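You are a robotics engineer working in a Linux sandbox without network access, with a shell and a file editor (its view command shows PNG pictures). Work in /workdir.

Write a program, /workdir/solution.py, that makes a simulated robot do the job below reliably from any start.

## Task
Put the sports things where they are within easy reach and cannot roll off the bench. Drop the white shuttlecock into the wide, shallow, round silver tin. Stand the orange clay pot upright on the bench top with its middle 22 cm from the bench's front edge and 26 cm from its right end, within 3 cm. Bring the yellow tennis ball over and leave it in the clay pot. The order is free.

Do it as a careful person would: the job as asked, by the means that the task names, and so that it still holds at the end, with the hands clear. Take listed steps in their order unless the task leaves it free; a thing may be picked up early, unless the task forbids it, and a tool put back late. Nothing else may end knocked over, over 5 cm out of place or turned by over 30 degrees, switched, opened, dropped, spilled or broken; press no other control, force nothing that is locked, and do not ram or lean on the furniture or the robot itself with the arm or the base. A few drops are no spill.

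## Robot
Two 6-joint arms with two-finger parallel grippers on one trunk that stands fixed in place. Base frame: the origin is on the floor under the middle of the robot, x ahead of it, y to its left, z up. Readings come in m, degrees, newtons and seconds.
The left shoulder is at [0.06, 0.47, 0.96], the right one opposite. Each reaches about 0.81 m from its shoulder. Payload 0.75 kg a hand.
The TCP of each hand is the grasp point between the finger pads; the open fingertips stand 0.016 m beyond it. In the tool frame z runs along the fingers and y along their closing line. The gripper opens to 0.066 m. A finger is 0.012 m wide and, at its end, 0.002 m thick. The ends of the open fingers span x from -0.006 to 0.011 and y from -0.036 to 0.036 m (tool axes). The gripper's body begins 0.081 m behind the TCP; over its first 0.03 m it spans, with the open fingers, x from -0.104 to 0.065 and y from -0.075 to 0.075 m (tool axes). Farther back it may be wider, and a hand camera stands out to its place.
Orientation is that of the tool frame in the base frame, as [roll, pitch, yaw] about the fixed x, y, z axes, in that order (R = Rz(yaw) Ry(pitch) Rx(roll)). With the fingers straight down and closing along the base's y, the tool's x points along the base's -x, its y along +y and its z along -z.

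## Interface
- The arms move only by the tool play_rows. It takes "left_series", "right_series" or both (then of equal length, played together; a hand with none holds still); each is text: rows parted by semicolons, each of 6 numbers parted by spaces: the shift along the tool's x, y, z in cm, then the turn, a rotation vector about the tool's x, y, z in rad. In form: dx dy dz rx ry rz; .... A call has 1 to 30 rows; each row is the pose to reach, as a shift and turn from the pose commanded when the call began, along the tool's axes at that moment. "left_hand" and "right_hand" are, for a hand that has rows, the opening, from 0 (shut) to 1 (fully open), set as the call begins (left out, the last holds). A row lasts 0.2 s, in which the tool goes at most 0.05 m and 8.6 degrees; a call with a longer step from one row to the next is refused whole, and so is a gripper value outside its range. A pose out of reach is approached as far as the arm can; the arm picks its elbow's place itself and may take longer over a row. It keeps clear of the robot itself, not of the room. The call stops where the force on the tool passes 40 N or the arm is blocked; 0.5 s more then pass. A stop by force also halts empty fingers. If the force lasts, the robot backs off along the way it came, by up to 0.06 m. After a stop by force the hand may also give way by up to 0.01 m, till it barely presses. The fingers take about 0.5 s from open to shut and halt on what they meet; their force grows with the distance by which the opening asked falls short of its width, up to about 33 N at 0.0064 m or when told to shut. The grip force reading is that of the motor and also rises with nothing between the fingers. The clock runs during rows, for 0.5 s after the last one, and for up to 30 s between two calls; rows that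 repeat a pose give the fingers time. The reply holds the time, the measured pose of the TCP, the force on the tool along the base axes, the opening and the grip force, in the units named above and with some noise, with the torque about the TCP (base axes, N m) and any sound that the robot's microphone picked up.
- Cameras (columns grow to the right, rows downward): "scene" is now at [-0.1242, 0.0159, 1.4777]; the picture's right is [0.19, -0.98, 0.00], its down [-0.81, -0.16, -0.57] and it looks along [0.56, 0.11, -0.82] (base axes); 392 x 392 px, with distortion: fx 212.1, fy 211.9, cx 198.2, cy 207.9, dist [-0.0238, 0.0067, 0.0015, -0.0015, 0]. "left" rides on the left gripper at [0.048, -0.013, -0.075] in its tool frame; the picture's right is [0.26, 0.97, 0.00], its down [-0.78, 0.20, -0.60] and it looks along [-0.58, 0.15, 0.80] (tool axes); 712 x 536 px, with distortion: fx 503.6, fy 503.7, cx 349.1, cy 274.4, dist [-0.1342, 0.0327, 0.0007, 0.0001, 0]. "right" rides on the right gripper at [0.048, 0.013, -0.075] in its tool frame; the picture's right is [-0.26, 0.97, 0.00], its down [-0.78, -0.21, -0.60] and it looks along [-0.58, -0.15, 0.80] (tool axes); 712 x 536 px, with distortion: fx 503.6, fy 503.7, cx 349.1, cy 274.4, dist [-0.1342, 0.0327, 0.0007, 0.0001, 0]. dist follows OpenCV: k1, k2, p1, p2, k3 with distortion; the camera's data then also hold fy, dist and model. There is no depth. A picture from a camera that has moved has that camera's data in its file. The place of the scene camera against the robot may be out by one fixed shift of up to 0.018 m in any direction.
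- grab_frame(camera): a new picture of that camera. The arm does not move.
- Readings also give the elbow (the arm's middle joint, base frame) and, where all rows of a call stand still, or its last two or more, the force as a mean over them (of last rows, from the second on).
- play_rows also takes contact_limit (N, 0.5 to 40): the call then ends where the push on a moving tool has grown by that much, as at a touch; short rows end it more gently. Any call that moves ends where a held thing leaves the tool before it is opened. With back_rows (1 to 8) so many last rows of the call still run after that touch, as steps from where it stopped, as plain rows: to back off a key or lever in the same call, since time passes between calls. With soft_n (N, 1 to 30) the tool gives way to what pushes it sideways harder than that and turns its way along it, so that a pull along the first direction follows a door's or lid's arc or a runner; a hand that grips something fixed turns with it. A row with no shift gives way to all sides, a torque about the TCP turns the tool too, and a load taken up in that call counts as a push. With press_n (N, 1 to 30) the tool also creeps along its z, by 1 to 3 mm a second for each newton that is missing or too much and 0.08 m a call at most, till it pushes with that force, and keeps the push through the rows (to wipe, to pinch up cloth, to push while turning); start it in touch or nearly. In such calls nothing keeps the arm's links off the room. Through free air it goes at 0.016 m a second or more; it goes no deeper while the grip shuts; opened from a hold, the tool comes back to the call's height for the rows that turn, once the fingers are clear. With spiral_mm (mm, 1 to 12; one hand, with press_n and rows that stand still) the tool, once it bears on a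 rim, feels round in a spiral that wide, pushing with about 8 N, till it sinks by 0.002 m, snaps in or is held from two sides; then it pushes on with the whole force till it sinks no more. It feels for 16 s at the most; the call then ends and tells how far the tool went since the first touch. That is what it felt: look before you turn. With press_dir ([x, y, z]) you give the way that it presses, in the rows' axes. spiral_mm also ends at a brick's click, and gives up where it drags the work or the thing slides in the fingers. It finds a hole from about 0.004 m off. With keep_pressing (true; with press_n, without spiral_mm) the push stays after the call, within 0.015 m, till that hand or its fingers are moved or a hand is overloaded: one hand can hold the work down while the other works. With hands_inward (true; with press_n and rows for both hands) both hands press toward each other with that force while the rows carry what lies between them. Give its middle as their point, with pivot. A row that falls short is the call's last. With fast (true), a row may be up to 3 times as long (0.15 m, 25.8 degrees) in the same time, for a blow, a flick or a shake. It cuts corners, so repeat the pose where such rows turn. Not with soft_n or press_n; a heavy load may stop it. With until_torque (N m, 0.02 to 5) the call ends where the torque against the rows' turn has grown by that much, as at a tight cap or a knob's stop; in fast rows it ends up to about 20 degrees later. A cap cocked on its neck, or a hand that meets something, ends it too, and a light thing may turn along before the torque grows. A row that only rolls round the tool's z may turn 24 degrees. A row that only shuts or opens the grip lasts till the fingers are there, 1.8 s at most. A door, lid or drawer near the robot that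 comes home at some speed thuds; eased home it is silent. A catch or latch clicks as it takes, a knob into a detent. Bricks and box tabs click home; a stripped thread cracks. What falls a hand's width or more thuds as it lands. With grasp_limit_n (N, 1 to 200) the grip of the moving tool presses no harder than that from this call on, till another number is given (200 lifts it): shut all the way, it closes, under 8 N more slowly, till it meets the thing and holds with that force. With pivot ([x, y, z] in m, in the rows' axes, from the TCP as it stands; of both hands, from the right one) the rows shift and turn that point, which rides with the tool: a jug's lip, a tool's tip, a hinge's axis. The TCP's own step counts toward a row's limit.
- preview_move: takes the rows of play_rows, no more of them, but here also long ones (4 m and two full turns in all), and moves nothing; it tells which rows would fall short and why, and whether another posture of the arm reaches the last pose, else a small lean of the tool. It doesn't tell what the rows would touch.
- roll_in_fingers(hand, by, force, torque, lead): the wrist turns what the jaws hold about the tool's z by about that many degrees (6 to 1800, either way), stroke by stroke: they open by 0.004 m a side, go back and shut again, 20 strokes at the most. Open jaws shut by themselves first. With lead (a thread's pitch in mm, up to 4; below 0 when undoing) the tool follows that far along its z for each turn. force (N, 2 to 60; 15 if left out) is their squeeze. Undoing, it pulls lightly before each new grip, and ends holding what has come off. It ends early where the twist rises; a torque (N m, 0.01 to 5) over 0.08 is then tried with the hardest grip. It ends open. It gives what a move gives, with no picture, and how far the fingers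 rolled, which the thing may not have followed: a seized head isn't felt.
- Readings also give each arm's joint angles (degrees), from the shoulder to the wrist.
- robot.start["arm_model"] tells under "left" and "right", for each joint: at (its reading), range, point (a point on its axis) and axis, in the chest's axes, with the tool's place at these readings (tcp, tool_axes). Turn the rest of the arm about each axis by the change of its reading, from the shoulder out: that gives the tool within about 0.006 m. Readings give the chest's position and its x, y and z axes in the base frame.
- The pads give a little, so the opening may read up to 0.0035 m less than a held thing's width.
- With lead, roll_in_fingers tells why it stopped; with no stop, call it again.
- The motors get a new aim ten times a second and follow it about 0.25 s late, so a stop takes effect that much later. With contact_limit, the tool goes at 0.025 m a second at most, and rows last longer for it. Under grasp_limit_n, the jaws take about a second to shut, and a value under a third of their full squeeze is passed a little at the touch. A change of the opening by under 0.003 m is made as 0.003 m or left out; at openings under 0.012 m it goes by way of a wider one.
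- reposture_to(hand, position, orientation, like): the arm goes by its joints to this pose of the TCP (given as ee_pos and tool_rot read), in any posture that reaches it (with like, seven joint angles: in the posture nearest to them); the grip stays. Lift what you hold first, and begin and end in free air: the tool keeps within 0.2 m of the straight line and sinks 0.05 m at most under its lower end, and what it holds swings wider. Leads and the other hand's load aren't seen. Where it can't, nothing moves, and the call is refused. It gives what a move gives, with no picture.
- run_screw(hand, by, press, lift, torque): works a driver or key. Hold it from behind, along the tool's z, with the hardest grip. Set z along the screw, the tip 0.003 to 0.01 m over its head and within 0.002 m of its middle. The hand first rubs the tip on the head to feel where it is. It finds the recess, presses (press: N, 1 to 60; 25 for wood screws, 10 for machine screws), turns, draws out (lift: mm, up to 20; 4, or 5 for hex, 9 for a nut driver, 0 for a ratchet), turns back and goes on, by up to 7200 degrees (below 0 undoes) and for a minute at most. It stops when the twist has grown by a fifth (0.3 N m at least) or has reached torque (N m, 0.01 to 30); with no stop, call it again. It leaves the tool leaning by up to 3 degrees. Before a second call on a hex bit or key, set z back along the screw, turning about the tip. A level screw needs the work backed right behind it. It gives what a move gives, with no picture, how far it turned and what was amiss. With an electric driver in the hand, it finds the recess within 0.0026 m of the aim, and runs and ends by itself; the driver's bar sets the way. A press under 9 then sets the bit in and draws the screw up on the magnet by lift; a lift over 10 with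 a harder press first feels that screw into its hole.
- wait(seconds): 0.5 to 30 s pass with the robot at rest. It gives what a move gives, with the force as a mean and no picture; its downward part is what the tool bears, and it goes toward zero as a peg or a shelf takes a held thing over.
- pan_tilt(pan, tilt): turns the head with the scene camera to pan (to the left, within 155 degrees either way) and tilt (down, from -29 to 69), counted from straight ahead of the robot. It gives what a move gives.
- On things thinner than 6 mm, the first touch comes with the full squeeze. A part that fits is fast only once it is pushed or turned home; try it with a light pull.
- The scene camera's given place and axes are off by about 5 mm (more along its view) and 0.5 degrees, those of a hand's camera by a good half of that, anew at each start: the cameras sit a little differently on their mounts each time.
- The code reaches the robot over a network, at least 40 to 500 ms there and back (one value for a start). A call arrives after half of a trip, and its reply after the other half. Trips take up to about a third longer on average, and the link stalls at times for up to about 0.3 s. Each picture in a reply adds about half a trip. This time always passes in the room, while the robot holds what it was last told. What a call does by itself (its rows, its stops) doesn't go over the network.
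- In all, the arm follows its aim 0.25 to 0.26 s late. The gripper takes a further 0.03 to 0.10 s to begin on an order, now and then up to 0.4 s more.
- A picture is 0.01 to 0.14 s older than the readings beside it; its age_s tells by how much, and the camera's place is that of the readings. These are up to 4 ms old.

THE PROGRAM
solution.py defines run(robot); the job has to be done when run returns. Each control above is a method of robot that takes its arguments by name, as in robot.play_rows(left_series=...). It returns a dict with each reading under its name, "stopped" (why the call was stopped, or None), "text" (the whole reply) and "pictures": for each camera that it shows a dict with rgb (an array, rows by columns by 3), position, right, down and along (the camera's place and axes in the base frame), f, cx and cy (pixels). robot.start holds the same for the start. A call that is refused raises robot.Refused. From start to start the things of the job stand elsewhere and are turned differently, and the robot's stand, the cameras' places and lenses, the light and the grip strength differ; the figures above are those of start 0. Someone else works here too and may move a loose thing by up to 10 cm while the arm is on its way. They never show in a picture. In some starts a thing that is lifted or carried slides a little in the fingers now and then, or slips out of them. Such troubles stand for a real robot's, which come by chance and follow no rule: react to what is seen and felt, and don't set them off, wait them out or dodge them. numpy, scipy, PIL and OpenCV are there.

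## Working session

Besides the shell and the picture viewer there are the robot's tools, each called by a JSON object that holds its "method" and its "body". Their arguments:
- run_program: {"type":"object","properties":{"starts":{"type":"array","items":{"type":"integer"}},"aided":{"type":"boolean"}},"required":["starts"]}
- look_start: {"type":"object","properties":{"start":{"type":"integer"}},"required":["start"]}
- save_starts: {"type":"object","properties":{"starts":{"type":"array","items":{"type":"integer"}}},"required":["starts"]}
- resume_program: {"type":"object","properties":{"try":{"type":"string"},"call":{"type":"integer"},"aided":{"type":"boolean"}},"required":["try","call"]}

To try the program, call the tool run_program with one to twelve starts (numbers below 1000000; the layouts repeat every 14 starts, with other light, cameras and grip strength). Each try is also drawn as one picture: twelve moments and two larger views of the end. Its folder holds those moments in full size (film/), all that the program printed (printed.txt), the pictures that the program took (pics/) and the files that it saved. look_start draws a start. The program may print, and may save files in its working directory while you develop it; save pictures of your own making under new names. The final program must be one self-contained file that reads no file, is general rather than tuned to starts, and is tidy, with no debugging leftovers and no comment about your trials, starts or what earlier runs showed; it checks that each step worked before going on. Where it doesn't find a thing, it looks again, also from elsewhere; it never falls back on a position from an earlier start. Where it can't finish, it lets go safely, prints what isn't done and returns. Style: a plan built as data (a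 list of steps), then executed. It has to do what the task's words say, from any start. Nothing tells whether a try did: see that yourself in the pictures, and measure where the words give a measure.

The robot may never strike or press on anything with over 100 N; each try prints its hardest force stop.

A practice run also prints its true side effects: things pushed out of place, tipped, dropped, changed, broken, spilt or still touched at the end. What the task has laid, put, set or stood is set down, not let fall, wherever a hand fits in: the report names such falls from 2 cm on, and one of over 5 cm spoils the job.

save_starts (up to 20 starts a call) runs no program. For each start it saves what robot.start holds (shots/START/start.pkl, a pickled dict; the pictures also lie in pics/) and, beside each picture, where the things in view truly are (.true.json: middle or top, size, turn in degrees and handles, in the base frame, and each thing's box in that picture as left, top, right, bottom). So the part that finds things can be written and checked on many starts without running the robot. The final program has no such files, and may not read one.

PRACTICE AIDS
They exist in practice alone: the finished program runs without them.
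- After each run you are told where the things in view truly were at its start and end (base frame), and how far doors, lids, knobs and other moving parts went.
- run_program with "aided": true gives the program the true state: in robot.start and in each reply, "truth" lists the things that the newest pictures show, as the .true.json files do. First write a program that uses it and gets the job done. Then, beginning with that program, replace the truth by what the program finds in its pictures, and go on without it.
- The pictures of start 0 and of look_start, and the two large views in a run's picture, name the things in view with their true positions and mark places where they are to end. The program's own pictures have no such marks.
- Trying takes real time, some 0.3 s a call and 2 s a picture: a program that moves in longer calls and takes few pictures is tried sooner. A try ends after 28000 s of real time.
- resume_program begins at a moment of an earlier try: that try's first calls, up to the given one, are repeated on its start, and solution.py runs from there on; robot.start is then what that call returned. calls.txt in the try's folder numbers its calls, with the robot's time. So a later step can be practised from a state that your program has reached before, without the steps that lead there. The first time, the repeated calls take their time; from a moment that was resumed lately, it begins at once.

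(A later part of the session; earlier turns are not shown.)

{"method": "run_program", "body": {"starts": [1010,1004,2001,2002,2003,2004,2005,2006,2007,2008,2009,2010], "aided": true}}

```text
start 1010: the program ran to its end; ended at 210 s after 105 calls; force stops 0; side effects: none; picture: runs/011_start1010/film.png
truly, at the start (base frame, m): shuttlecock middle [0.421, 0.158, 0.902], turned -71.0 degrees; chain bath tin middle [0.549, 0.13, 0.89], turned 88.0 degrees; clay pot middle [0.553, -0.257, 0.907], turned 172.0 degrees; parts bench top top [0.43, 0.3, 0.86], turned -90.0 degrees; tennis ball middle [0.341, 0.056, 0.893], turned -94.0 degrees; oil measuring jug middle [0.54, -0.049, 0.925], turned -90.0 degrees; shop rag middle [0.47, 0.301, 0.861], its own corners [[0.339, 0.335, 0.861], [0.34, 0.333, 0.863], [0.575, 0.38, 0.863], [0.575, 0.382, 0.861]], 52% lying open; wax tin middle [0.29, 0.44, 0.873], turned -90.0 degrees; angles drawer middle [0.416, -0.07, 0.723], slid to 0.0 (shut 0.0, open 0.408)
truly, at the end (base frame, m): shuttlecock middle [0.553, 0.131, 0.906], turned -65.0 degrees; chain bath tin middle [0.549, 0.13, 0.89], turned 88.0 degrees; clay pot middle [0.412, -0.143, 0.907], turned 178.0 degrees; parts bench top top [0.43, 0.3, 0.86], turned -90.0 degrees; tennis ball middle [0.412, -0.143, 0.898], turned -115.0 degrees; empty soda can middle [0.31, 0.65, 0.921], turned -90.0 degrees; wax pad middle [0.288, 0.575, 0.874]; wax tin middle [0.29, 0.44, 0.873], turned -90.0 degrees; empty soda can middle [0.31, 0.75, 0.921], turned -90.0 degrees
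truly, parts that move: angles drawer slides from 0 (shut) to 408 (open) mm: 0 at the start, 0 to 0 on the way, 0 at the end; knobs drawer slides from 0 (shut) to 408 (open) mm: 0 at the start, 0 to 0 on the way, 0 at the end; M12 x 16 drawer slides from 0 (shut) to 115 (open) mm: 0 at the start, 0 to 0 on the way, 0 at the end; M12 x 20 drawer slides from 0 (shut) to 115 (open) mm: 0 at the start, 0 to 0 on the way, 0 at the end; 32 mm bearing drawer slides from 0 (shut) to 115 (open) mm: 0 at the start, 0 to 0 on the way, 0 at the end; M10 x 16 drawer slides from 0 (shut) to 115 (open) mm: 0 at the start, 0 to 0 on the way, 0 at the end; M10 x 20 drawer slides from 0 (shut) to 115 (open) mm: 0 at the start, 0 to 0 on the way, 0 at the end; M8 x 16 drawer slides from 0 (shut) to 115 (open) mm: 0 at the start, 0 to 0 on the way, 0 at the end
Setback: the clay pot is not where the hand came to take it
All done.

start 1004: the program ran to its end; ended at 315 s after 174 calls; force stops 0; side effects: none; picture: runs/011_start1004/film.png
truly, at the start (base frame, m): shuttlecock middle [0.296, 0.258, 0.902], turned -150.0 degrees; chain bath tin middle [0.549, 0.19, 0.89], turned -90.0 degrees; clay pot middle [0.618, -0.191, 0.907], turned 166.0 degrees; parts bench top top [0.43, 0.4, 0.86], turned -90.0 degrees; tennis ball middle [0.358, 0.117, 0.893], turned 141.0 degrees; oil measuring jug middle [0.569, 0.03, 0.925], turned -90.0 degrees; shop rag middle [0.47, 0.401, 0.861], its own corners [[0.339, 0.435, 0.861], [0.34, 0.433, 0.863], [0.575, 0.48, 0.863], [0.575, 0.482, 0.861]], 52% lying open
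truly, at the end (base frame, m): shuttlecock middle [0.561, 0.188, 0.906], turned -140.0 degrees; chain bath tin middle [0.549, 0.19, 0.89], turned -90.0 degrees; clay pot middle [0.396, -0.045, 0.907], turned -153.0 degrees; parts bench top top [0.43, 0.4, 0.86], turned -90.0 degrees; tennis ball middle [0.395, -0.045, 0.898], turned 121.0 degrees; wax tin middle [0.29, 0.54, 0.873], turned -90.0 degrees; wax pad middle [0.288, 0.675, 0.874]; empty soda can middle [0.31, 0.75, 0.921], turned -90.0 degrees; shop rag middle [0.47, 0.401, 0.861], its own corners [[0.339, 0.435, 0.861], [0.34, 0.433, 0.863], [0.575, 0.48, 0.863], [0.575, 0.482, 0.861]], 52% lying open; drill press chuck middle [0.46, -0.75, 1.135], turned to 0.0 degrees (shut 0.0, open 360.0)
truly, parts that move: angles drawer slides from 0 (shut) to 408 (open) mm: 0 at the start, 0 to 0 on the way, 0 at the end; M12 x 16 drawer slides from 0 (shut) to 115 (open) mm: 0 at the start, 0 to 0 on the way, 0 at the end; M12 x 20 drawer slides from 0 (shut) to 115 (open) mm: 0 at the start, 0 to 0 on the way, 0 at the end; M10 x 16 drawer slides from 0 (shut) to 115 (open) mm: 0 at the start, 0 to 0 on the way, 0 at the end; M10 x 20 drawer slides from 0 (shut) to 115 (open) mm: 0 at the start, 0 to 0 on the way, 0 at the end; M12 x 25 drawer slides from 0 (shut) to 115 (open) mm: 0 at the start, 0 to 0 on the way, 0 at the end; M10 x 25 drawer slides from 0 (shut) to 115 (open) mm: 0 at the start, 0 to 0 on the way, 0 at the end; M8 x 20 drawer slides from 0 (shut) to 115 (open) mm: 0 at the start, 0 to 0 on the way, 0 at the end
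Setback: the clay pot is not where the hand came to take it
Setback: the clay pot is not where the hand came to take it
Setback: the clay pot is not where the hand came to take it
Setback: the clay pot is not where the hand came to take it
Setback: the clay pot is not where the hand came to take it
All done.

start 2001: the program ran to its end; ended at 178 s after 99 calls; force stops 0; side effects: none; picture: runs/011_start2001/film.png
truly, at the start (base frame, m): shuttlecock middle [0.335, 0.114, 0.902], turned -49.0 degrees; chain bath tin middle [0.483, 0.182, 0.89], turned 91.0 degrees; clay pot middle [0.609, -0.183, 0.907], turned 142.0 degrees; parts bench top top [0.43, 0.35, 0.86], turned -90.0 degrees; tennis ball middle [0.462, 0.048, 0.893], turned 43.0 degrees; oil measuring jug middle [0.566, -0.02, 0.925], turned -90.0 degrees; shop rag middle [0.47, 0.351, 0.861], its own corners [[0.339, 0.385, 0.861], [0.34, 0.383, 0.863], [0.575, 0.43, 0.863], [0.575, 0.432, 0.861]], 52% lying open
truly, at the end (base frame, m): shuttlecock middle [0.495, 0.181, 0.906], turned -30.0 degrees; chain bath tin middle [0.483, 0.182, 0.89], turned 91.0 degrees; clay pot middle [0.395, -0.09, 0.907], turned 167.0 degrees; parts bench top top [0.43, 0.35, 0.86], turned -90.0 degrees; tennis ball middle [0.395, -0.089, 0.898], turned 40.0 degrees; empty soda can middle [0.31, 0.7, 0.921], turned -90.0 degrees; wax tin middle [0.29, 0.49, 0.873], turned -90.0 degrees; wax pad middle [0.288, 0.625, 0.874]; empty soda can middle [0.31, 0.8, 0.921], turned -90.0 degrees; shop rag middle [0.47, 0.351, 0.861], its own corners [[0.339, 0.385, 0.861], [0.34, 0.383, 0.863], [0.575, 0.43, 0.863], [0.575, 0.432, 0.861]], 52% lying open
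truly, parts that move: angles drawer slides from 0 (shut) to 408 (open) mm: 0 at the start, 0 to 0 on the way, 0 at the end; M12 x 20 drawer slides from 0 (shut) to 115 (open) mm: 0 at the start, 0 to 0 on the way, 0 at the end; M12 x 16 drawer slides from 0 (shut) to 115 (open) mm: 0 at the start, 0 to 0 on the way, 0 at the end; M10 x 20 drawer slides from 0 (shut) to 115 (open) mm: 0 at the start, 0 to 0 on the way, 0 at the end; M12 x 25 drawer slides from 0 (shut) to 115 (open) mm: 0 at the start, 0 to 0 on the way, 0 at the end; M10 x 16 drawer slides from 0 (shut) to 115 (open) mm: 0 at the start, 0 to 0 on the way, 0 at the end; M10 x 25 drawer slides from 0 (shut) to 115 (open) mm: 0 at the start, 0 to 0 on the way, 0 at the end; 32 mm bearing drawer slides from 0 (shut) to 115 (open) mm: 0 at the start, 0 to 0 on the way, 0 at the end
All done.

start 2002: the program ran to its end; ended at 178 s after 110 calls; force stops 0; side effects: none; picture: runs/011_start2002/film.png
truly, at the start (base frame, m): shuttlecock middle [0.287, 0.352, 0.902], turned -88.0 degrees; chain bath tin middle [0.461, 0.232, 0.89], turned -81.0 degrees; clay pot middle [0.567, -0.125, 0.907], turned -60.0 degrees; parts bench top top [0.43, 0.4, 0.86], turned -90.0 degrees; tennis ball middle [0.374, 0.1, 0.893], turned 85.0 degrees; oil measuring jug middle [0.54, 0.062, 0.925], turned -90.0 degrees; shop rag middle [0.47, 0.401, 0.861], its own corners [[0.339, 0.435, 0.861], [0.34, 0.433, 0.863], [0.575, 0.48, 0.863], [0.575, 0.482, 0.861]], 52% lying open; wax tin middle [0.29, 0.54, 0.873], turned -90.0 degrees
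truly, at the end (base frame, m): shuttlecock middle [0.463, 0.233, 0.906], turned -93.0 degrees; chain bath tin middle [0.461, 0.232, 0.89], turned -81.0 degrees; clay pot middle [0.419, -0.038, 0.907], turned -50.0 degrees; parts bench top top [0.43, 0.4, 0.86], turned -90.0 degrees; tennis ball middle [0.419, -0.036, 0.898], turned 108.0 degrees; wax tin middle [0.29, 0.54, 0.873], turned -90.0 degrees; wax pad middle [0.288, 0.675, 0.874]; empty soda can middle [0.31, 0.75, 0.921], turned -90.0 degrees; empty soda can middle [0.31, 0.85, 0.921], turned -90.0 degrees; drill press chuck guard middle [0.395, -0.757, 1.208], turned to 0.0 degrees (shut 0.0, open 100.0); shop rag middle [0.47, 0.401, 0.861], its own corners [[0.339, 0.435, 0.861], [0.34, 0.433, 0.863], [0.575, 0.48, 0.863], [0.575, 0.482, 0.861]], 52% lying open; drill press chuck middle [0.46, -0.75, 1.135], turned to 0.0 degrees (shut 0.0, open 360.0)
truly, parts that move: drill press chuck guard turns from 0 (shut) to 100 (open) degrees: 0 at the start, 0 to 0 on the way, 0 at the end; drill press chuck turns from 0 (shut) to 360 (open) degrees: 0 at the start, 0 to 0 on the way, 0 at the end; knobs drawer slides from 0 (shut) to 408 (open) mm: 0 at the start, 0 to 0 on the way, 0 at the end; angles drawer slides from 0 (shut) to 408 (open) mm: 0 at the start, 0 to 0 on the way, 0 at the end; M12 x 16 drawer slides from 0 (shut) to 115 (open) mm: 0 at the start, 0 to 0 on the way, 0 at the end; M10 x 16 drawer slides from 0 (shut) to 115 (open) mm: 0 at the start, 0 to 0 on the way, 0 at the end; M12 x 20 drawer slides from 0 (shut) to 115 (open) mm: 0 at the start, 0 to 0 on the way, 0 at the end; 32 mm bearing drawer slides from 0 (shut) to 115 (open) mm: 0 at the start, 0 to 0 on the way, 0 at the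 end
All done.

start 2003: the program ran to its end; ended at 181 s after 112 calls; force stops 0; side effects: none; picture: runs/011_start2003/film.png
truly, at the start (base frame, m): shuttlecock middle [0.303, 0.165, 0.902], turned -111.0 degrees; chain bath tin middle [0.523, 0.162, 0.89], turned 124.0 degrees; clay pot middle [0.56, -0.148, 0.907], turned 0.0 degrees; parts bench top top [0.43, 0.35, 0.86], turned -90.0 degrees; tennis ball middle [0.303, -0.002, 0.893], turned -6.0 degrees; oil measuring jug middle [0.523, -0.02, 0.925], turned -90.0 degrees; shop rag middle [0.47, 0.351, 0.861], its own corners [[0.339, 0.385, 0.861], [0.34, 0.383, 0.863], [0.575, 0.43, 0.863], [0.575, 0.432, 0.861]], 52% lying open
truly, at the end (base frame, m): shuttlecock middle [0.532, 0.162, 0.906], turned -94.0 degrees; chain bath tin middle [0.523, 0.162, 0.89], turned 124.0 degrees; clay pot middle [0.406, -0.093, 0.907], turned 16.0 degrees; parts bench top top [0.43, 0.35, 0.86], turned -90.0 degrees; tennis ball middle [0.405, -0.094, 0.898], turned -58.0 degrees; empty soda can middle [0.31, 0.7, 0.921], turned -90.0 degrees; wax tin middle [0.29, 0.49, 0.873], turned -90.0 degrees; wax pad middle [0.288, 0.625, 0.874]; empty soda can middle [0.31, 0.8, 0.921], turned -90.0 degrees; shop rag middle [0.47, 0.351, 0.861], its own corners [[0.339, 0.385, 0.861], [0.34, 0.383, 0.863], [0.575, 0.43, 0.863], [0.575, 0.432, 0.861]], 52% lying open
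truly, parts that move: angles drawer slides from 0 (shut) to 408 (open) mm: 0 at the start, 0 to 0 on the way, 0 at the end; M12 x 16 drawer slides from 0 (shut) to 115 (open) mm: 0 at the start, 0 to 0 on the way, 0 at the end; M12 x 20 drawer slides from 0 (shut) to 115 (open) mm: 0 at the start, 0 to 0 on the way, 0 at the end; M10 x 16 drawer slides from 0 (shut) to 115 (open) mm: 0 at the start, 0 to 0 on the way, 0 at the end; M10 x 20 drawer slides from 0 (shut) to 115 (open) mm: 0 at the start, 0 to 0 on the way, 0 at the end; M12 x 25 drawer slides from 0 (shut) to 115 (open) mm: 0 at the start, 0 to 0 on the way, 0 at the end; M10 x 25 drawer slides from 0 (shut) to 115 (open) mm: 0 at the start, 0 to 0 on the way, 0 at the end; M8 x 16 drawer slides from 0 (shut) to 115 (open) mm: 0 at the start, 0 to 0 on the way, 0 at the end
Setback: the clay pot is not where the hand came to take it
All done.

start 2004: the program ran to its end; ended at 200 s after 106 calls; force stops 0; side effects: none; picture: runs/011_start2004/film.png
truly, at the start (base frame, m): shuttlecock middle [0.421, 0.158, 0.902], turned -71.0 degrees; chain bath tin middle [0.549, 0.13, 0.89], turned 88.0 degrees; clay pot middle [0.553, -0.257, 0.907], turned 172.0 degrees; parts bench top top [0.43, 0.3, 0.86], turned -90.0 degrees; tennis ball middle [0.341, 0.056, 0.893], turned -94.0 degrees; oil measuring jug middle [0.54, -0.049, 0.925], turned -90.0 degrees; shop rag middle [0.47, 0.301, 0.861], its own corners [[0.339, 0.335, 0.861], [0.34, 0.333, 0.863], [0.575, 0.38, 0.863], [0.575, 0.382, 0.861]], 52% lying open
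truly, at the end (base frame, m): shuttlecock middle [0.549, 0.131, 0.906], turned -66.0 degrees; chain bath tin middle [0.549, 0.13, 0.89], turned 88.0 degrees; clay pot middle [0.414, -0.141, 0.907], turned -169.0 degrees; parts bench top top [0.43, 0.3, 0.86], turned -90.0 degrees; tennis ball middle [0.415, -0.141, 0.898], turned -111.0 degrees; empty soda can middle [0.31, 0.65, 0.921], turned -90.0 degrees; wax pad middle [0.288, 0.575, 0.874]; wax tin middle [0.29, 0.44, 0.873], turned -90.0 degrees; empty soda can middle [0.31, 0.75, 0.921], turned -90.0 degrees
truly, parts that move: knobs drawer slides from 0 (shut) to 408 (open) mm: 0 at the start, 0 to 0 on the way, 0 at the end; angles drawer slides from 0 (shut) to 408 (open) mm: 0 at the start, 0 to 0 on the way, 0 at the end; M12 x 16 drawer slides from 0 (shut) to 115 (open) mm: 0 at the start, 0 to 0 on the way, 0 at the end; M12 x 20 drawer slides from 0 (shut) to 115 (open) mm: 0 at the start, 0 to 0 on the way, 0 at the end; 32 mm bearing drawer slides from 0 (shut) to 115 (open) mm: 0 at the start, 0 to 0 on the way, 0 at the end; M10 x 16 drawer slides from 0 (shut) to 115 (open) mm: 0 at the start, 0 to 0 on the way, 0 at the end; M10 x 20 drawer slides from 0 (shut) to 115 (open) mm: 0 at the start, 0 to 0 on the way, 0 at the end; M12 x 25 drawer slides from 0 (shut) to 115 (open) mm: 0 at the start, 0 to 0 on the way, 0 at the end
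All done.

start 2005: the program ran to its end; ended at 163 s after 104 calls; force stops 0; side effects: none; picture: runs/011_start2005/film.png
truly, at the start (base frame, m): shuttlecock middle [0.317, 0.15, 0.902], turned 18.0 degrees; chain bath tin middle [0.537, 0.112, 0.89], turned -119.0 degrees; clay pot middle [0.491, -0.316, 0.907], turned -93.0 degrees; parts bench top top [0.43, 0.3, 0.86], turned -90.0 degrees; tennis ball middle [0.374, 0.007, 0.893], turned 20.0 degrees; wax tin middle [0.29, 0.44, 0.873], turned -90.0 degrees; empty soda can middle [0.31, 0.65, 0.921], turned -90.0 degrees; wax pad middle [0.288, 0.575, 0.874]; shop rag middle [0.47, 0.301, 0.861], its own corners [[0.339, 0.335, 0.861], [0.34, 0.333, 0.863], [0.575, 0.38, 0.863], [0.575, 0.382, 0.861]], 52% lying open; steel mending plate middle [0.6, 0.5, 0.863], turned -90.0 degrees; oil measuring jug middle [0.54, -0.042, 0.925], turned -90.0 degrees; parts scale tare button middle [0.444, 0.725, 0.879], slid to -0.0 (shut 0.0, open 0.002); M12 washer drawer middle [0.77, 0.498, 1.151], slid to 0.0 (shut 0.0, open 0.115); 26 mm bearing drawer middle [0.77, 0.498, 1.083], slid to 0.0 (shut 0.0, open 0.115); M14 washer drawer middle [0.77, 0.404, 1.151], slid to 0.0 (shut 0.0, open 0.115); 28 mm bearing drawer middle [0.77, 0.404, 1.083], slid to 0.0 (shut 0.0, open 0.115)
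truly, at the end (base frame, m): shuttlecock middle [0.537, 0.112, 0.906], turned 34.0 degrees; chain bath tin middle [0.537, 0.112, 0.89], turned -119.0 degrees; clay pot middle [0.422, -0.134, 0.907], turned -75.0 degrees; parts bench top top [0.43, 0.3, 0.86], turned -90.0 degrees; tennis ball middle [0.422, -0.134, 0.898], turned -11.0 degrees; empty soda can middle [0.31, 0.65, 0.921], turned -90.0 degrees; wax pad middle [0.288, 0.575, 0.874]; wax tin middle [0.29, 0.44, 0.873], turned -90.0 degrees; empty soda can middle [0.31, 0.75, 0.921], turned -90.0 degrees
truly, parts that move: parts scale tare button slides from 0 (shut) to 2 (open) mm: -0 at the start, -0 to -0 on the way, -0 at the end; M12 washer drawer slides from 0 (shut) to 115 (open) mm: 0 at the start, 0 to 0 on the way, 0 at the end; 26 mm bearing drawer slides from 0 (shut) to 115 (open) mm: 0 at the start, 0 to 0 on the way, 0 at the end; M14 washer drawer slides from 0 (shut) to 115 (open) mm: 0 at the start, 0 to 0 on the way, 0 at the end; 28 mm bearing drawer slides from 0 (shut) to 115 (open) mm: 0 at the start, 0 to 0 on the way, 0 at the end; angles drawer slides from 0 (shut) to 408 (open) mm: 0 at the start, 0 to 0 on the way, 0 at the end; M12 x 16 drawer slides from 0 (shut) to 115 (open) mm: 0 at the start, 0 to 0 on the way, 0 at the end; M12 x 20 drawer slides from 0 (shut) to 115 (open) mm: 0 at the start, 0 to 0 on the way, 0 at the end
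solution.py:1087: RuntimeWarning: invalid value encountered in arccos
  if n=='approach': spy.say('    choice',r[0].side,'tilt %.0f'%np.degrees(np.arccos(-r[1][2,2])),'yaw %.0f'%np.degrees(np.arctan2(-r[1][0,1],r[1][1,1])),r[2])
All done.

start 2006: the program ran to its end; ended at 268 s after 145 calls; force stops 0; side effects: none; picture: runs/011_start2006/film.png
truly, at the start (base frame, m): shuttlecock middle [0.377, 0.187, 0.902], turned 56.0 degrees; chain bath tin middle [0.519, 0.241, 0.89], turned 175.0 degrees; clay pot middle [0.533, -0.141, 0.907], turned -77.0 degrees; parts bench top top [0.43, 0.4, 0.86], turned -90.0 degrees; tennis ball middle [0.348, 0.079, 0.893], turned 89.0 degrees; oil measuring jug middle [0.57, 0.03, 0.925], turned -90.0 degrees; shop rag middle [0.47, 0.401, 0.861], its own corners [[0.339, 0.435, 0.861], [0.34, 0.433, 0.863], [0.575, 0.48, 0.863], [0.575, 0.482, 0.861]], 52% lying open; angles drawer middle [0.416, 0.03, 0.723], slid to 0.0 (shut 0.0, open 0.408); wax tin middle [0.29, 0.54, 0.873], turned -90.0 degrees
truly, at the end (base frame, m): shuttlecock middle [0.525, 0.245, 0.906], turned 77.0 degrees; chain bath tin middle [0.519, 0.241, 0.89], turned 175.0 degrees; clay pot middle [0.409, -0.048, 0.907], turned -58.0 degrees; parts bench top top [0.43, 0.4, 0.86], turned -90.0 degrees; tennis ball middle [0.407, -0.049, 0.898], turned 104.0 degrees; wax tin middle [0.29, 0.54, 0.873], turned -90.0 degrees; wax pad middle [0.288, 0.675, 0.874]; empty soda can middle [0.31, 0.75, 0.921], turned -90.0 degrees; drill press chuck guard middle [0.395, -0.757, 1.208], turned to 0.0 degrees (shut 0.0, open 100.0); empty soda can middle [0.31, 0.85, 0.921], turned -90.0 degrees; shop rag middle [0.47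, 0.401, 0.861], its own corners [[0.339, 0.435, 0.861], [0.34, 0.433, 0.863], [0.575, 0.48, 0.863], [0.575, 0.482, 0.861]], 52% lying open; drill press chuck middle [0.46, -0.75, 1.135], turned to 0.0 degrees (shut 0.0, open 360.0)
truly, parts that move: angles drawer slides from 0 (shut) to 408 (open) mm: 0 at the start, 0 to 0 on the way, 0 at the end; drill press chuck guard turns from 0 (shut) to 100 (open) degrees: 0 at the start, 0 to 0 on the way, 0 at the end; drill press chuck turns from 0 (shut) to 360 (open) degrees: 0 at the start, 0 to 0 on the way, 0 at the end; drill press quill slides from 0 (shut) to 80 (open) mm: -0 at the start, -0 to -0 on the way, -0 at the end; M12 x 16 drawer slides from 0 (shut) to 115 (open) mm: 0 at the start, 0 to 0 on the way, 0 at the end; M12 x 20 drawer slides from 0 (shut) to 115 (open) mm: 0 at the start, 0 to 0 on the way, 0 at the end; M12 x 25 drawer slides from 0 (shut) to 115 (open) mm: 0 at the start, 0 to 0 on the way, 0 at the end; M10 x 20 drawer slides from 0 (shut) to 115 (open) mm: 0 at the start, 0 to 0 on the way, 0 at the end
Setback: the fingers missed the tennis ball
Setback: the tennis ball does not show where it was
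Setback: the tennis ball does not show where it was
Setback: the tennis ball does not show where it was
Setback: the tennis ball does not show where it was
Setback: the tennis ball does not show where it was
Not done: tennis ball into the clay pot

start 2007: the program ran to its end; ended at 203 s after 124 calls; force stops 0; side effects: none; picture: runs/011_start2007/film.png
truly, at the start (base frame, m): shuttlecock middle [0.385, 0.114, 0.902], turned 49.0 degrees; chain bath tin middle [0.52, 0.127, 0.89], turned -90.0 degrees; clay pot middle [0.599, -0.262, 0.907], turned -78.0 degrees; parts bench top top [0.43, 0.3, 0.86], turned -90.0 degrees; tennis ball middle [0.39, 0.002, 0.893], turned -24.0 degrees; oil measuring jug middle [0.54, -0.033, 0.925], turned -90.0 degrees; shop rag middle [0.47, 0.301, 0.861], its own corners [[0.339, 0.335, 0.861], [0.34, 0.333, 0.863], [0.575, 0.38, 0.863], [0.575, 0.382, 0.861]], 52% lying open; wax tin middle [0.29, 0.44, 0.873], turned -90.0 degrees
truly, at the end (base frame, m): shuttlecock middle [0.522, 0.128, 0.906], turned 60.0 degrees; chain bath tin middle [0.52, 0.127, 0.89], turned -90.0 degrees; clay pot middle [0.407, -0.133, 0.907], turned -43.0 degrees; parts bench top top [0.43, 0.3, 0.86], turned -90.0 degrees; tennis ball middle [0.407, -0.135, 0.898], turned 12.0 degrees; empty soda can middle [0.31, 0.65, 0.921], turned -90.0 degrees; wax pad middle [0.288, 0.575, 0.874]; wax tin middle [0.29, 0.44, 0.873], turned -90.0 degrees; empty soda can middle [0.31, 0.75, 0.921], turned -90.0 degrees
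truly, parts that move: angles drawer slides from 0 (shut) to 408 (open) mm: 0 at the start, 0 to 0 on the way, 0 at the end; M12 x 16 drawer slides from 0 (shut) to 115 (open) mm: 0 at the start, 0 to 0 on the way, 0 at the end; M12 x 20 drawer slides from 0 (shut) to 115 (open) mm: 0 at the start, 0 to 0 on the way, 0 at the end; M10 x 16 drawer slides from 0 (shut) to 115 (open) mm: 0 at the start, 0 to 0 on the way, 0 at the end; M12 x 25 drawer slides from 0 (shut) to 115 (open) mm: 0 at the start, 0 to 0 on the way, 0 at the end; M10 x 20 drawer slides from 0 (shut) to 115 (open) mm: 0 at the start, 0 to 0 on the way, 0 at the end; M8 x 16 drawer slides from 0 (shut) to 115 (open) mm: 0 at the start, 0 to 0 on the way, 0 at the end; 32 mm bearing drawer slides from 0 (shut) to 115 (open) mm: 0 at the start, 0 to 0 on the way, 0 at the end
Setback: the clay pot is not where the hand came to take it
All done.

start 2008: the program ran to its end; ended at 172 s after 94 calls; force stops 0; side effects: none; picture: runs/011_start2008/film.png
truly, at the start (base frame, m): shuttlecock middle [0.32, 0.081, 0.902], turned 114.0 degrees; chain bath tin middle [0.547, 0.177, 0.89], turned -179.0 degrees; clay pot middle [0.459, -0.175, 0.907], turned -125.0 degrees; parts bench top top [0.43, 0.35, 0.86], turned -90.0 degrees; tennis ball middle [0.44, 0.029, 0.893], turned -85.0 degrees; oil measuring jug middle [0.54, 0.016, 0.925], turned -90.0 degrees; shop rag middle [0.47, 0.351, 0.861], its own corners [[0.339, 0.385, 0.861], [0.34, 0.383, 0.863], [0.575, 0.43, 0.863], [0.575, 0.432, 0.861]], 52% lying open
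truly, at the end (base frame, m): shuttlecock middle [0.544, 0.176, 0.906], turned 139.0 degrees; chain bath tin middle [0.547, 0.177, 0.89], turned -179.0 degrees; clay pot middle [0.416, -0.088, 0.907], turned -121.0 degrees; parts bench top top [0.43, 0.35, 0.86], turned -90.0 degrees; tennis ball middle [0.416, -0.087, 0.898], turned -31.0 degrees; empty soda can middle [0.31, 0.7, 0.921], turned -90.0 degrees; wax pad middle [0.288, 0.625, 0.874]; wax tin middle [0.29, 0.49, 0.873], turned -90.0 degrees; empty soda can middle [0.31, 0.8, 0.921], turned -90.0 degrees; shop rag middle [0.47, 0.351, 0.861], its own corners [[0.339, 0.385, 0.861], [0.34, 0.383, 0.863], [0.575, 0.43, 0.863], [0.575, 0.432, 0.861]], 52% lying open
truly, parts that move: angles drawer slides from 0 (shut) to 408 (open) mm: 0 at the start, 0 to 0 on the way, 0 at the end; M12 x 20 drawer slides from 0 (shut) to 115 (open) mm: 0 at the start, 0 to 0 on the way, 0 at the end; M12 x 25 drawer slides from 0 (shut) to 115 (open) mm: 0 at the start, 0 to 0 on the way, 0 at the end; M10 x 20 drawer slides from 0 (shut) to 115 (open) mm: 0 at the start, 0 to 0 on the way, 0 at the end; M12 x 16 drawer slides from 0 (shut) to 115 (open) mm: 0 at the start, 0 to 0 on the way, 0 at the end; M10 x 25 drawer slides from 0 (shut) to 115 (open) mm: 0 at the start, 0 to 0 on the way, 0 at the end; M10 x 16 drawer slides from 0 (shut) to 115 (open) mm: 0 at the start, 0 to 0 on the way, 0 at the end; M8 x 20 drawer slides from 0 (shut) to 115 (open) mm: 0 at the start, 0 to 0 on the way, 0 at the end
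All done.

start 2009: the program ran to its end; ended at 175 s after 97 calls; force stops 0; side effects: none; picture: runs/011_start2009/film.png
truly, at the start (base frame, m): shuttlecock middle [0.34, 0.142, 0.902], turned -101.0 degrees; chain bath tin middle [0.505, 0.12, 0.89], turned 29.0 degrees; clay pot middle [0.519, -0.211, 0.907], turned -81.0 degrees; parts bench top top [0.43, 0.3, 0.86], turned -90.0 degrees; tennis ball middle [0.355, -0.022, 0.893], turned -1.0 degrees; oil measuring jug middle [0.54, -0.049, 0.925], turned -90.0 degrees; shop rag middle [0.47, 0.301, 0.861], its own corners [[0.339, 0.335, 0.861], [0.34, 0.333, 0.863], [0.575, 0.38, 0.863], [0.575, 0.382, 0.861]], 52% lying open; wax tin middle [0.29, 0.44, 0.873], turned -90.0 degrees; angles drawer middle [0.416, -0.07, 0.723], slid to 0.0 (shut 0.0, open 0.408)
truly, at the end (base frame, m): shuttlecock middle [0.508, 0.128, 0.906], turned -83.0 degrees; chain bath tin middle [0.505, 0.12, 0.89], turned 29.0 degrees; clay pot middle [0.42, -0.141, 0.907], turned -61.0 degrees; parts bench top top [0.43, 0.3, 0.86], turned -90.0 degrees; tennis ball middle [0.419, -0.14, 0.898], turned -30.0 degrees; empty soda can middle [0.31, 0.65, 0.921], turned -90.0 degrees; wax pad middle [0.288, 0.575, 0.874]; wax tin middle [0.29, 0.44, 0.873], turned -90.0 degrees; empty soda can middle [0.31, 0.75, 0.921], turned -90.0 degrees
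truly, parts that move: angles drawer slides from 0 (shut) to 408 (open) mm: 0 at the start, 0 to 0 on the way, 0 at the end; M12 x 16 drawer slides from 0 (shut) to 115 (open) mm: 0 at the start, 0 to 0 on the way, 0 at the end; M12 x 20 drawer slides from 0 (shut) to 115 (open) mm: 0 at the start, 0 to 0 on the way, 0 at the end; M10 x 16 drawer slides from 0 (shut) to 115 (open) mm: 0 at the start, 0 to 0 on the way, 0 at the end; M10 x 20 drawer slides from 0 (shut) to 115 (open) mm: 0 at the start, 0 to 0 on the way, 0 at the end; M12 x 25 drawer slides from 0 (shut) to 115 (open) mm: 0 at the start, 0 to 0 on the way, 0 at the end; 32 mm bearing drawer slides from 0 (shut) to 115 (open) mm: 0 at the start, 0 to 0 on the way, 0 at the end; M8 x 16 drawer slides from 0 (shut) to 115 (open) mm: 0 at the start, 0 to 0 on the way, 0 at the end
All done.

start 2010: the program ran to its end; ended at 201 s after 118 calls; force stops 0; side effects: none; picture: runs/011_start2010/film.png
truly, at the start (base frame, m): shuttlecock middle [0.26, 0.186, 0.902], turned 55.0 degrees; chain bath tin middle [0.543, 0.17, 0.89], turned 96.0 degrees; clay pot middle [0.46, -0.238, 0.907], turned 91.0 degrees; parts bench top top [0.43, 0.35, 0.86], turned -90.0 degrees; tennis ball middle [0.411, 0.147, 0.893], turned 85.0 degrees; oil measuring jug middle [0.519, -0.02, 0.925], turned -90.0 degrees; shop rag middle [0.47, 0.351, 0.861], its own corners [[0.339, 0.385, 0.861], [0.34, 0.383, 0.863], [0.575, 0.43, 0.863], [0.575, 0.432, 0.861]], 52% lying open
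truly, at the end (base frame, m): shuttlecock middle [0.546, 0.169, 0.906], turned 93.0 degrees; chain bath tin middle [0.543, 0.17, 0.89], turned 96.0 degrees; clay pot middle [0.412, -0.09, 0.907], turned 105.0 degrees; parts bench top top [0.43, 0.35, 0.86], turned -90.0 degrees; tennis ball middle [0.414, -0.09, 0.898], turned 58.0 degrees; empty soda can middle [0.31, 0.7, 0.921], turned -90.0 degrees; wax pad middle [0.288, 0.625, 0.874]; wax tin middle [0.29, 0.49, 0.873], turned -90.0 degrees; empty soda can middle [0.31, 0.8, 0.921], turned -90.0 degrees; shop rag middle [0.47, 0.351, 0.861], its own corners [[0.339, 0.385, 0.861], [0.34, 0.383, 0.863], [0.575, 0.43, 0.863], [0.575, 0.432, 0.861]], 52% lying open
truly, parts that move: drill press chuck guard turns from 0 (shut) to 100 (open) degrees: 0 at the start, 0 to 0 on the way, 0 at the end; angles drawer slides from 0 (shut) to 408 (open) mm: 0 at the start, 0 to 0 on the way, 0 at the end; M12 x 20 drawer slides from 0 (shut) to 115 (open) mm: 0 at the start, 0 to 0 on the way, 0 at the end; M12 x 16 drawer slides from 0 (shut) to 115 (open) mm: 0 at the start, 0 to 0 on the way, 0 at the end; M10 x 20 drawer slides from 0 (shut) to 115 (open) mm: 0 at the start, 0 to 0 on the way, 0 at the end; M12 x 25 drawer slides from 0 (shut) to 115 (open) mm: 0 at the start, 0 to 0 on the way, 0 at the end; M10 x 16 drawer slides from 0 (shut) to 115 (open) mm: 0 at the start, 0 to 0 on the way, 0 at the end; M10 x 25 drawer slides from 0 (shut) to 115 (open) mm: 0 at the start, 0 to 0 on the way, 0 at the end
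Setback: the shuttlecock is not where the hand came to take it
All done.
```

```bash
cd /workdir && cat > dev/tr.sh <<'E'
#!/bin/bash
# usage: tr.sh rundir  -> cleaned trace
grep -v -E "^(left_|right_|t: |$)" /workdir/runs/$1/trace.txt | grep -v "LYING sup 0.[0-7]" | cut -c1-${W:-165}
E
chmod +x dev/tr.sh; dev/tr.sh 011_start2006 | awk '/attempt tennis/{c++} c>=1' | grep -v -E "jug|tin's|inside white|search clay|search shuttle" | head -130
```

```text
> attempt tennis ball into the clay pot
> pick_up
> approach
  #56 t134 r n17 d [  8.4 394.5 150.8] p [ 211.7   -7.7 1012. ] F [-2.3, -17.0, -4.1] w 0.066 0.1 s474 
  PIC 13 right
    search tennis ball [336.6  70.6] 0.68
    fit tennis ball   sup 1.00 view 1.00 at [341.9  73.5 891.4] chg [-2.7 -5.1 -1.6] lean [-0.5  0.8] err [-6.1 -5.5 -1.6]
    fit tennis ball   sup 1.00 view 1.00 at [341.8  73.4 891.3] chg [ 5.2  2.8 -1.7] lean [-0.5  0.8] err [-6.2 -5.6 -1.7]
    choice right tilt 30 yaw 33 0
  #57 t139 r n12 d [-76.5   0.3 127.8] p [319.6  61.9 941.3] F [-8.0, -20.6, -1.5] w 0.066 0.0 s532 
  PIC 14 right
    fit tennis ball   sup 1.00 view 1.00 at [346.9  76.3 893. ] chg [5.1 2.8 1.7] lean [-0.2  0. ] err [-1.1 -2.7  0. ]
  #58 t142 r n7 d [-5.8 -2.5 25.2] p [336.4  70.9 922.3] F [-8.9, -21.6, -1.1] w 0.066 0.0 s541 
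  PIC 15 right
    fit tennis ball   sup 0.99 view 0.86 at [347.1  76.3 893.2] chg [0.2 0.  0.2] lean [-0.1  0. ] err [-0.9 -2.7  0.2]
  #59 t143 r n3 d [ 0.9 -1.3  7.2] p [339.1  71.5 914.9] F [-9.6, -21.4, -0.2] w 0.066 0.1 s541 
  PIC 16 right
    fit tennis ball   sup 1.00 view 0.84 at [347.3  76.4 893.2] chg [0.2 0.1 0. ] lean [-0.4  0.2] err [-0.7 -2.6  0.2]
  #60 t146 r n5 d [-0.8 -0.3 15.5] p [345.9  76.7 903.3] F [-9.2, -21.7, -0.6] w 0.066 0.2 s544 
      TRUTH tennis ball [0.351, 0.082, 0.893] tilt 7
  #61 t148 r n6 d [0. 0. 0.] p [347.   77.4 902.5] F [-8.3, -19.4, -0.1] w 0.0607 19.8 s545 
  #62 t150 r n8 d [-14.2   0.1 -24.1] p [346.8  75.  911.9] F [-4.0, -11.0, -7.7] w 0.0607 20.4 s550 
      TRUTH tennis ball [0.352, 0.08, 0.901] tilt 8
  #63 t152 r n6 d [-10.3   1.7 -15.6] p [347.2  77.5 919.6] F [-0.9, -2.3, -9.5] w 0.0607 20.3 s552 
      TRUTH tennis ball [0.352, 0.082, 0.909] tilt 8
  #64 t154 r n4 d [-5.2 -0.  -9.6] p [348.1  78.3 935.9] F [7.7, 17.9, -3.6] w 0.0607 20.6 s552 
      TRUTH tennis ball [0.353, 0.083, 0.925] tilt 6
  PIC 17 right
    fit tennis ball held  sup 0.89 view 0.72 at [354.   80.9 925.1] chg [ 5.5  3.5 -1.5] lean [ 1.  -0.5] err [ 1.  -2.1  0.1]
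> put_into
  #65 t156 r n6 d [ -2.6   0.4 -59.9] p [325.7  64.6 990.6] F [10.9, 26.0, 1.5] w 0.0607 20.2 s548 
      TRUTH tennis ball [0.331, 0.069, 0.98] tilt 6
  #66 t158 r n5 d [  0.6  -0.2 -44.6] p [ 305.9   50.4 1029.7] F [9.1, 24.6, 4.1] w 0.0607 19.7 s546 
      TRUTH tennis ball [0.312, 0.055, 1.02] tilt 6
  #67 t160 r n6 d [  4.4 -59.8  -2.7] p [ 332.2   -2.  1029.8] F [10.3, 22.9, 4.7] w 0.0607 19.6 s528 
      TRUTH tennis ball [0.338, 0.001, 1.018] tilt 13
  #68 t162 r n6 d [ 10.7 -58.9  -3.7] p [ 362.2  -54.3 1029.6] F [9.9, 15.0, 0.4] w 0.0607 20.0 s520 
      TRUTH tennis ball [0.367, -0.052, 1.016] tilt 20
  #69 t164 r n4 d [ 12.1 -34.   -2.8] p [ 378.   -87.2 1029.5] F [13.8, 15.8, 2.1] w 0.0607 20.5 s518 
      TRUTH tennis ball [0.382, -0.086, 1.016] tilt 24
  #70 t165 r n5 d [-48.4   0.1  14.2] p [ 406.3  -54.1 1043.2] F [-17.0, -19.2, -11.5] w 0.0607 20.0 s558 
      TRUTH tennis ball [0.41, -0.052, 1.029] tilt 23
  #71 t167 r n3 d [-2.4  0.8 16.2] p [ 411.3  -47.6 1028. ] F [-12.2, -14.6, -7.2] w 0.0607 20.1 s562 
      TRUTH tennis ball [0.415, -0.046, 1.014] tilt 24
  PIC 18 scene
    fit clay pot   sup 1.00 view 0.76 at [415.2 -42.6 907.5] chg [-2.   1.7  0. ] lean [0. 0.] err [6.2 5.4 0.5]
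  #72 t170 r n7 d [ 7.7  0.4 23.5] p [ 412.1  -46.4 1001.6] F [7.8, 9.3, 6.2] w 0.0607 20.0 s552 
      TRUTH tennis ball [0.416, -0.045, 0.988] tilt 24
  PIC 19 right
    fit tennis ball held  sup 0.97 view 0.74 at [415.  -45.2 989.2] chg [ 0.  -0.6 -0.3] lean [-0.6 -0.1] err [-1.  -0.2  1.2]
    fit clay pot   sup 1.00 view 0.22 at [410.2 -47.2 910.4] chg [2.  4.2 2.7] lean [0.5 0.5] err [1.2 0.8 3.4]
  #73 t172 r n4 d [ 0.8  1.7 10.4] p [412.2 -44.7 996.2] F [3.4, 3.3, 6.1] w 0.0607 20.2 s549 
      TRUTH tennis ball [0.416, -0.043, 0.982] tilt 24
  PIC 20 right
    fit tennis ball held  sup 0.99 view 0.73 at [415.  -43.4 983.8] chg [-0.1  0.1 -0. ] lean [-0.5 -0.3] err [-1.  -0.4  1.8]
    fit clay pot   sup 1.00 view 0.22 at [410.2 -47.5 910.6] chg [ 0.  -0.3  0.2] lean [0.3 0.2] err [1.2 0.5 3.6]
  #74 t174 r n4 d [ 2.8  0.5 11.7] p [411.8 -44.7 982. ] F [2.8, 3.8, 5.0] w 0.0607 19.7 s545 
      TRUTH tennis ball [0.415, -0.044, 0.968] tilt 25
  #75 t176 r n4 d [ 2.5  0.2 11.8] p [411.7 -42.9 972.3] F [5.0, 5.2, 6.4] w 0.0607 20.6 s541 
      TRUTH tennis ball [0.415, -0.042, 0.959] tilt 24
  #76 t177 r n4 d [ 3.8 -1.1 11.4] p [410.9 -43.6 961.9] F [3.0, 4.2, 6.3] w 0.0607 19.9 s536 
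      TRUTH tennis ball [0.415, -0.043, 0.944] tilt 24
  #77 t178 r n3 d [ 1.3 -1.2  6. ] p [411.6 -45.  956.1] F [3.1, 5.0, 6.8] w 0.0607 20.2 s534 
      TRUTH tennis ball [0.415, -0.044, 0.938] tilt 25
> let_go tilt 15
  #78 t181 r n6 d [0. 0. 0.] p [411.8 -45.4 955.2] F [0.4, 2.2, 4.0] w 0.066 0.0 s534 
      TRUTH tennis ball [0.407, -0.049, 0.898] tilt 10
  #79 t184 r n10 d [ -5.2   0.  -39.7] p [408.8 -49.1 975.1] F [-6.1, -6.1, -8.1] w 0.066 0.0 s544 
  #80 t186 r n6 d [ -4.    0.  -19.4] p [409.2 -49.3 989.4] F [9.0, 9.1, -1.9] w 0.066 0.0 s546 
  #81 t188 r n6 d [ -0.7   0.3 -65.6] p [ 399.9  -60.9 1053.3] F [0.5, -0.4, -7.8] w 0.066 0.1 s560 
  #82 t190 r n6 d [0. 0. 0.] p [ 400.   -61.1 1054.5] F [1.6, 2.5, -7.5] w 0.066 0.1 s560 
> survey
  #83 t194 r n16 d [ 338.3  -77.3 -189.5] p [ 216.3 -406.  1153. ] F [7.3, 4.4, 8.5] w 0.066 0.1 s425 
  PIC 21 scene
    fit clay pot   sup 1.00 view 1.00 at [415.8 -42.5 907.5] chg [ 6.5 -2.2  0. ] lean [0. 0.] err [6.8 5.5 0.5]
    inside yellow 0.21
    search tennis ball [293.2 543.7] 0.62
    fit tennis ball   sup 0.79 view 1.00 at [294.5 542.8 893. ] chg [ 1.2 -0.9  0. ] lean [0. 0.] err [-112.5  591.8   -5. ]
    mark [416.5 -37.2] bias [-8.3 -8.8  0. ]
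> attempt tennis ball into the clay pot
> set_aside
> pick_up
> approach
  #84 t198 l n7 d [-24.  -27.7 137.3] p [ 244.3  522.  1021.8] F [-1.0, 0.5, 7.2] w 0.066 0.1 s323 
  PIC 22 left
    search tennis ball [286.2 530. ] 0.63
    fit tennis ball   sup 0.89 view 1.00 at [261.1 533.  946.3] chg [-25.1  -1.   53.3] lean [-0.7 -0.5] err [-145.9  582.    48.3]
    fit tennis ball   sup 0.45 view 1.00 at [269.6 530.5 928.2] chg [-16.6   0.5  35.2] lean [-0.4 -0.3] err [-137.4  579.5   30.2]
  #85 t200 l n2 d [0.4 5.5 5.8] p [ 243.2  526.3 1014.6] F [-0.4, -2.2, 4.6] w 0.066 0.0 s319 
  PIC 23 left
    search tennis ball [285.1 533. ] 0.65
    fit tennis ball   sup 0.82 view 1.00 at [259.  532.6 949. ] chg [-2.1 -0.4  2.7] lean [-0.1 -0.1] err [-148.   581.6   51. ]
    fit tennis ball   sup 0.79 view 1.00 at [259.2 532.8 948.9] chg [-25.9  -0.2   2.6] lean [-0.2  0. ] err [-147.8  581.8   50.9]
    choice left tilt 0 yaw 17 0
  #86 t202 l n3 d [-20.3   1.3  12.6] p [258.7 532.9 998.1] F [-8.9, -4.4, -1.5] w 0.066 0.0 s319 
  #87 t204 l n2 d [-3.5 -0.4 -3.9] p [ 261.9  534.  1001.5] F [-7.9, -1.0, -5.3] w 0.066 0.0 s322 
  PIC 24 left
    fit tennis ball   sup 0.91 view 1.00 at [268.8 537.5 945.1] chg [ 9.8  4.9 -3.9] lean [-3.1  3.2] err [-138.2  586.5   47.1]
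  #88 t206 l n7 d [-11.1   1.3  24.4] p [275.8 539.3 980.9] F [-1.8, -1.2, 5.1] w 0.066 0.0 s314 
  #89 t208 l n3 d [4.  0.4 3.8] p [273.7 539.5 977.7] F [-0.2, 1.2, 5.2] w 0.066 0.1 s312 
  PIC 25 left
    fit tennis ball   sup 1.00 view 0.70 at [270.6 535.8 937.4] chg [ 1.8 -1.8 -7.6] lean [-0.2  0.3] err [-136.4  584.8   39.4]
  #90 t210 l n5 d [ 0.9 -2.7 16.3] p [271.3 537.2 961.1] F [0.0, 2.2, 7.8] w 0.066 0.1 s299 
  PIC 26 left
    fit tennis ball   sup 0.95 view 0.78 at [270.4 535.5 929.8] chg [-0.2 -0.3 -7.7] lean [-0.5  0.5] err [-136.6  584.5   31.8]
  #91 t213 l n7 d [-1.9 -1.3 23.4] p [274.1 535.5 938. ] F [-0.7, 0.9, 7.9] w 0.066 0.1 s287 
  #92 t217 l n6 d [0. 0. 0.] p [273.7 535.1 935.9] F [-0.7, 0.3, 0.9] w 0.0 19.4 s286 
PRINT Setback: the fingers missed the tennis ball
> let_go tilt 1
  #93 t220 l n6 d [0. 0. 0.] p [273.5 534.8 935.6] F [2.2, 0.8, 4.6] w 0.0658 0.0 s286 
  #94 t222 l n10 d [  0.2  -0.  -40. ] p [271.6 534.7 966.8] F [2.4, -0.2, -9.1] w 0.0658 0.1 s308 
  #95 t224 l n6 d [ -0.1  -0.3 -68.9] p [ 274.1  535.3 1036. ] F [2.0, 0.1, -8.5] w 0.0658 0.0 s357 
  #96 t226 l n6 d [0. 0. 0.] p [ 274.5  535.5 1036.8] F [2.4, 0.0, -7.3] w 0.0658 0.1 s358 
> survey
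  #97 t228 l n6 d [  49.    29.8 -112.7] p [ 218.2  550.5 1148.6] F [2.9, -0.4, -7.9] w 0.0658 0.2 s427 
  PIC 27 scene
    fit clay pot   sup 1.00 view 1.00 at [415.7 -42.5 907.5] chg [6.5 1.8 0. ] lean [0. 0.] err [6.7 5.5 0.5]
    inside yellow 0.21
    search tennis ball [293.2 543.7] 0.61
    fit tennis ball   sup 0.78 view 1.00 at [294.8 542.8 893. ] chg [ 1.6 -0.9  0. ] lean [0. 0.] err [-112.2  591.8   -5. ]
    mark [416.5 -37.2] bias [-24.1  -7.4   0. ]
> attempt tennis ball into the clay pot
> set_aside
> pick_up
> approach
  #98 t233 l n7 d [ -9.7 -28.  132.7] p [ 230.4  521.7 1022.2] F [7.7, 3.5, 5.4] w 0.0658 0.1 s316 
  PIC 28 left
    search tennis ball [298.7 543.5] 0.66
    fit tennis ball   sup 0.35 view 1.00 at [280.5 540.1 911.9] chg [ 9.8  4.6 18.9] lean [-0.3 -1. ] err [-126.5  589.1   13.9]
    fit tennis ball   sup 0.37 view 1.00 at [276.6 537.8 918.8] chg [-22.1  -5.7  25.8] lean [ 0.5 -2. ] err [-130.4  586.8   20.8]
```

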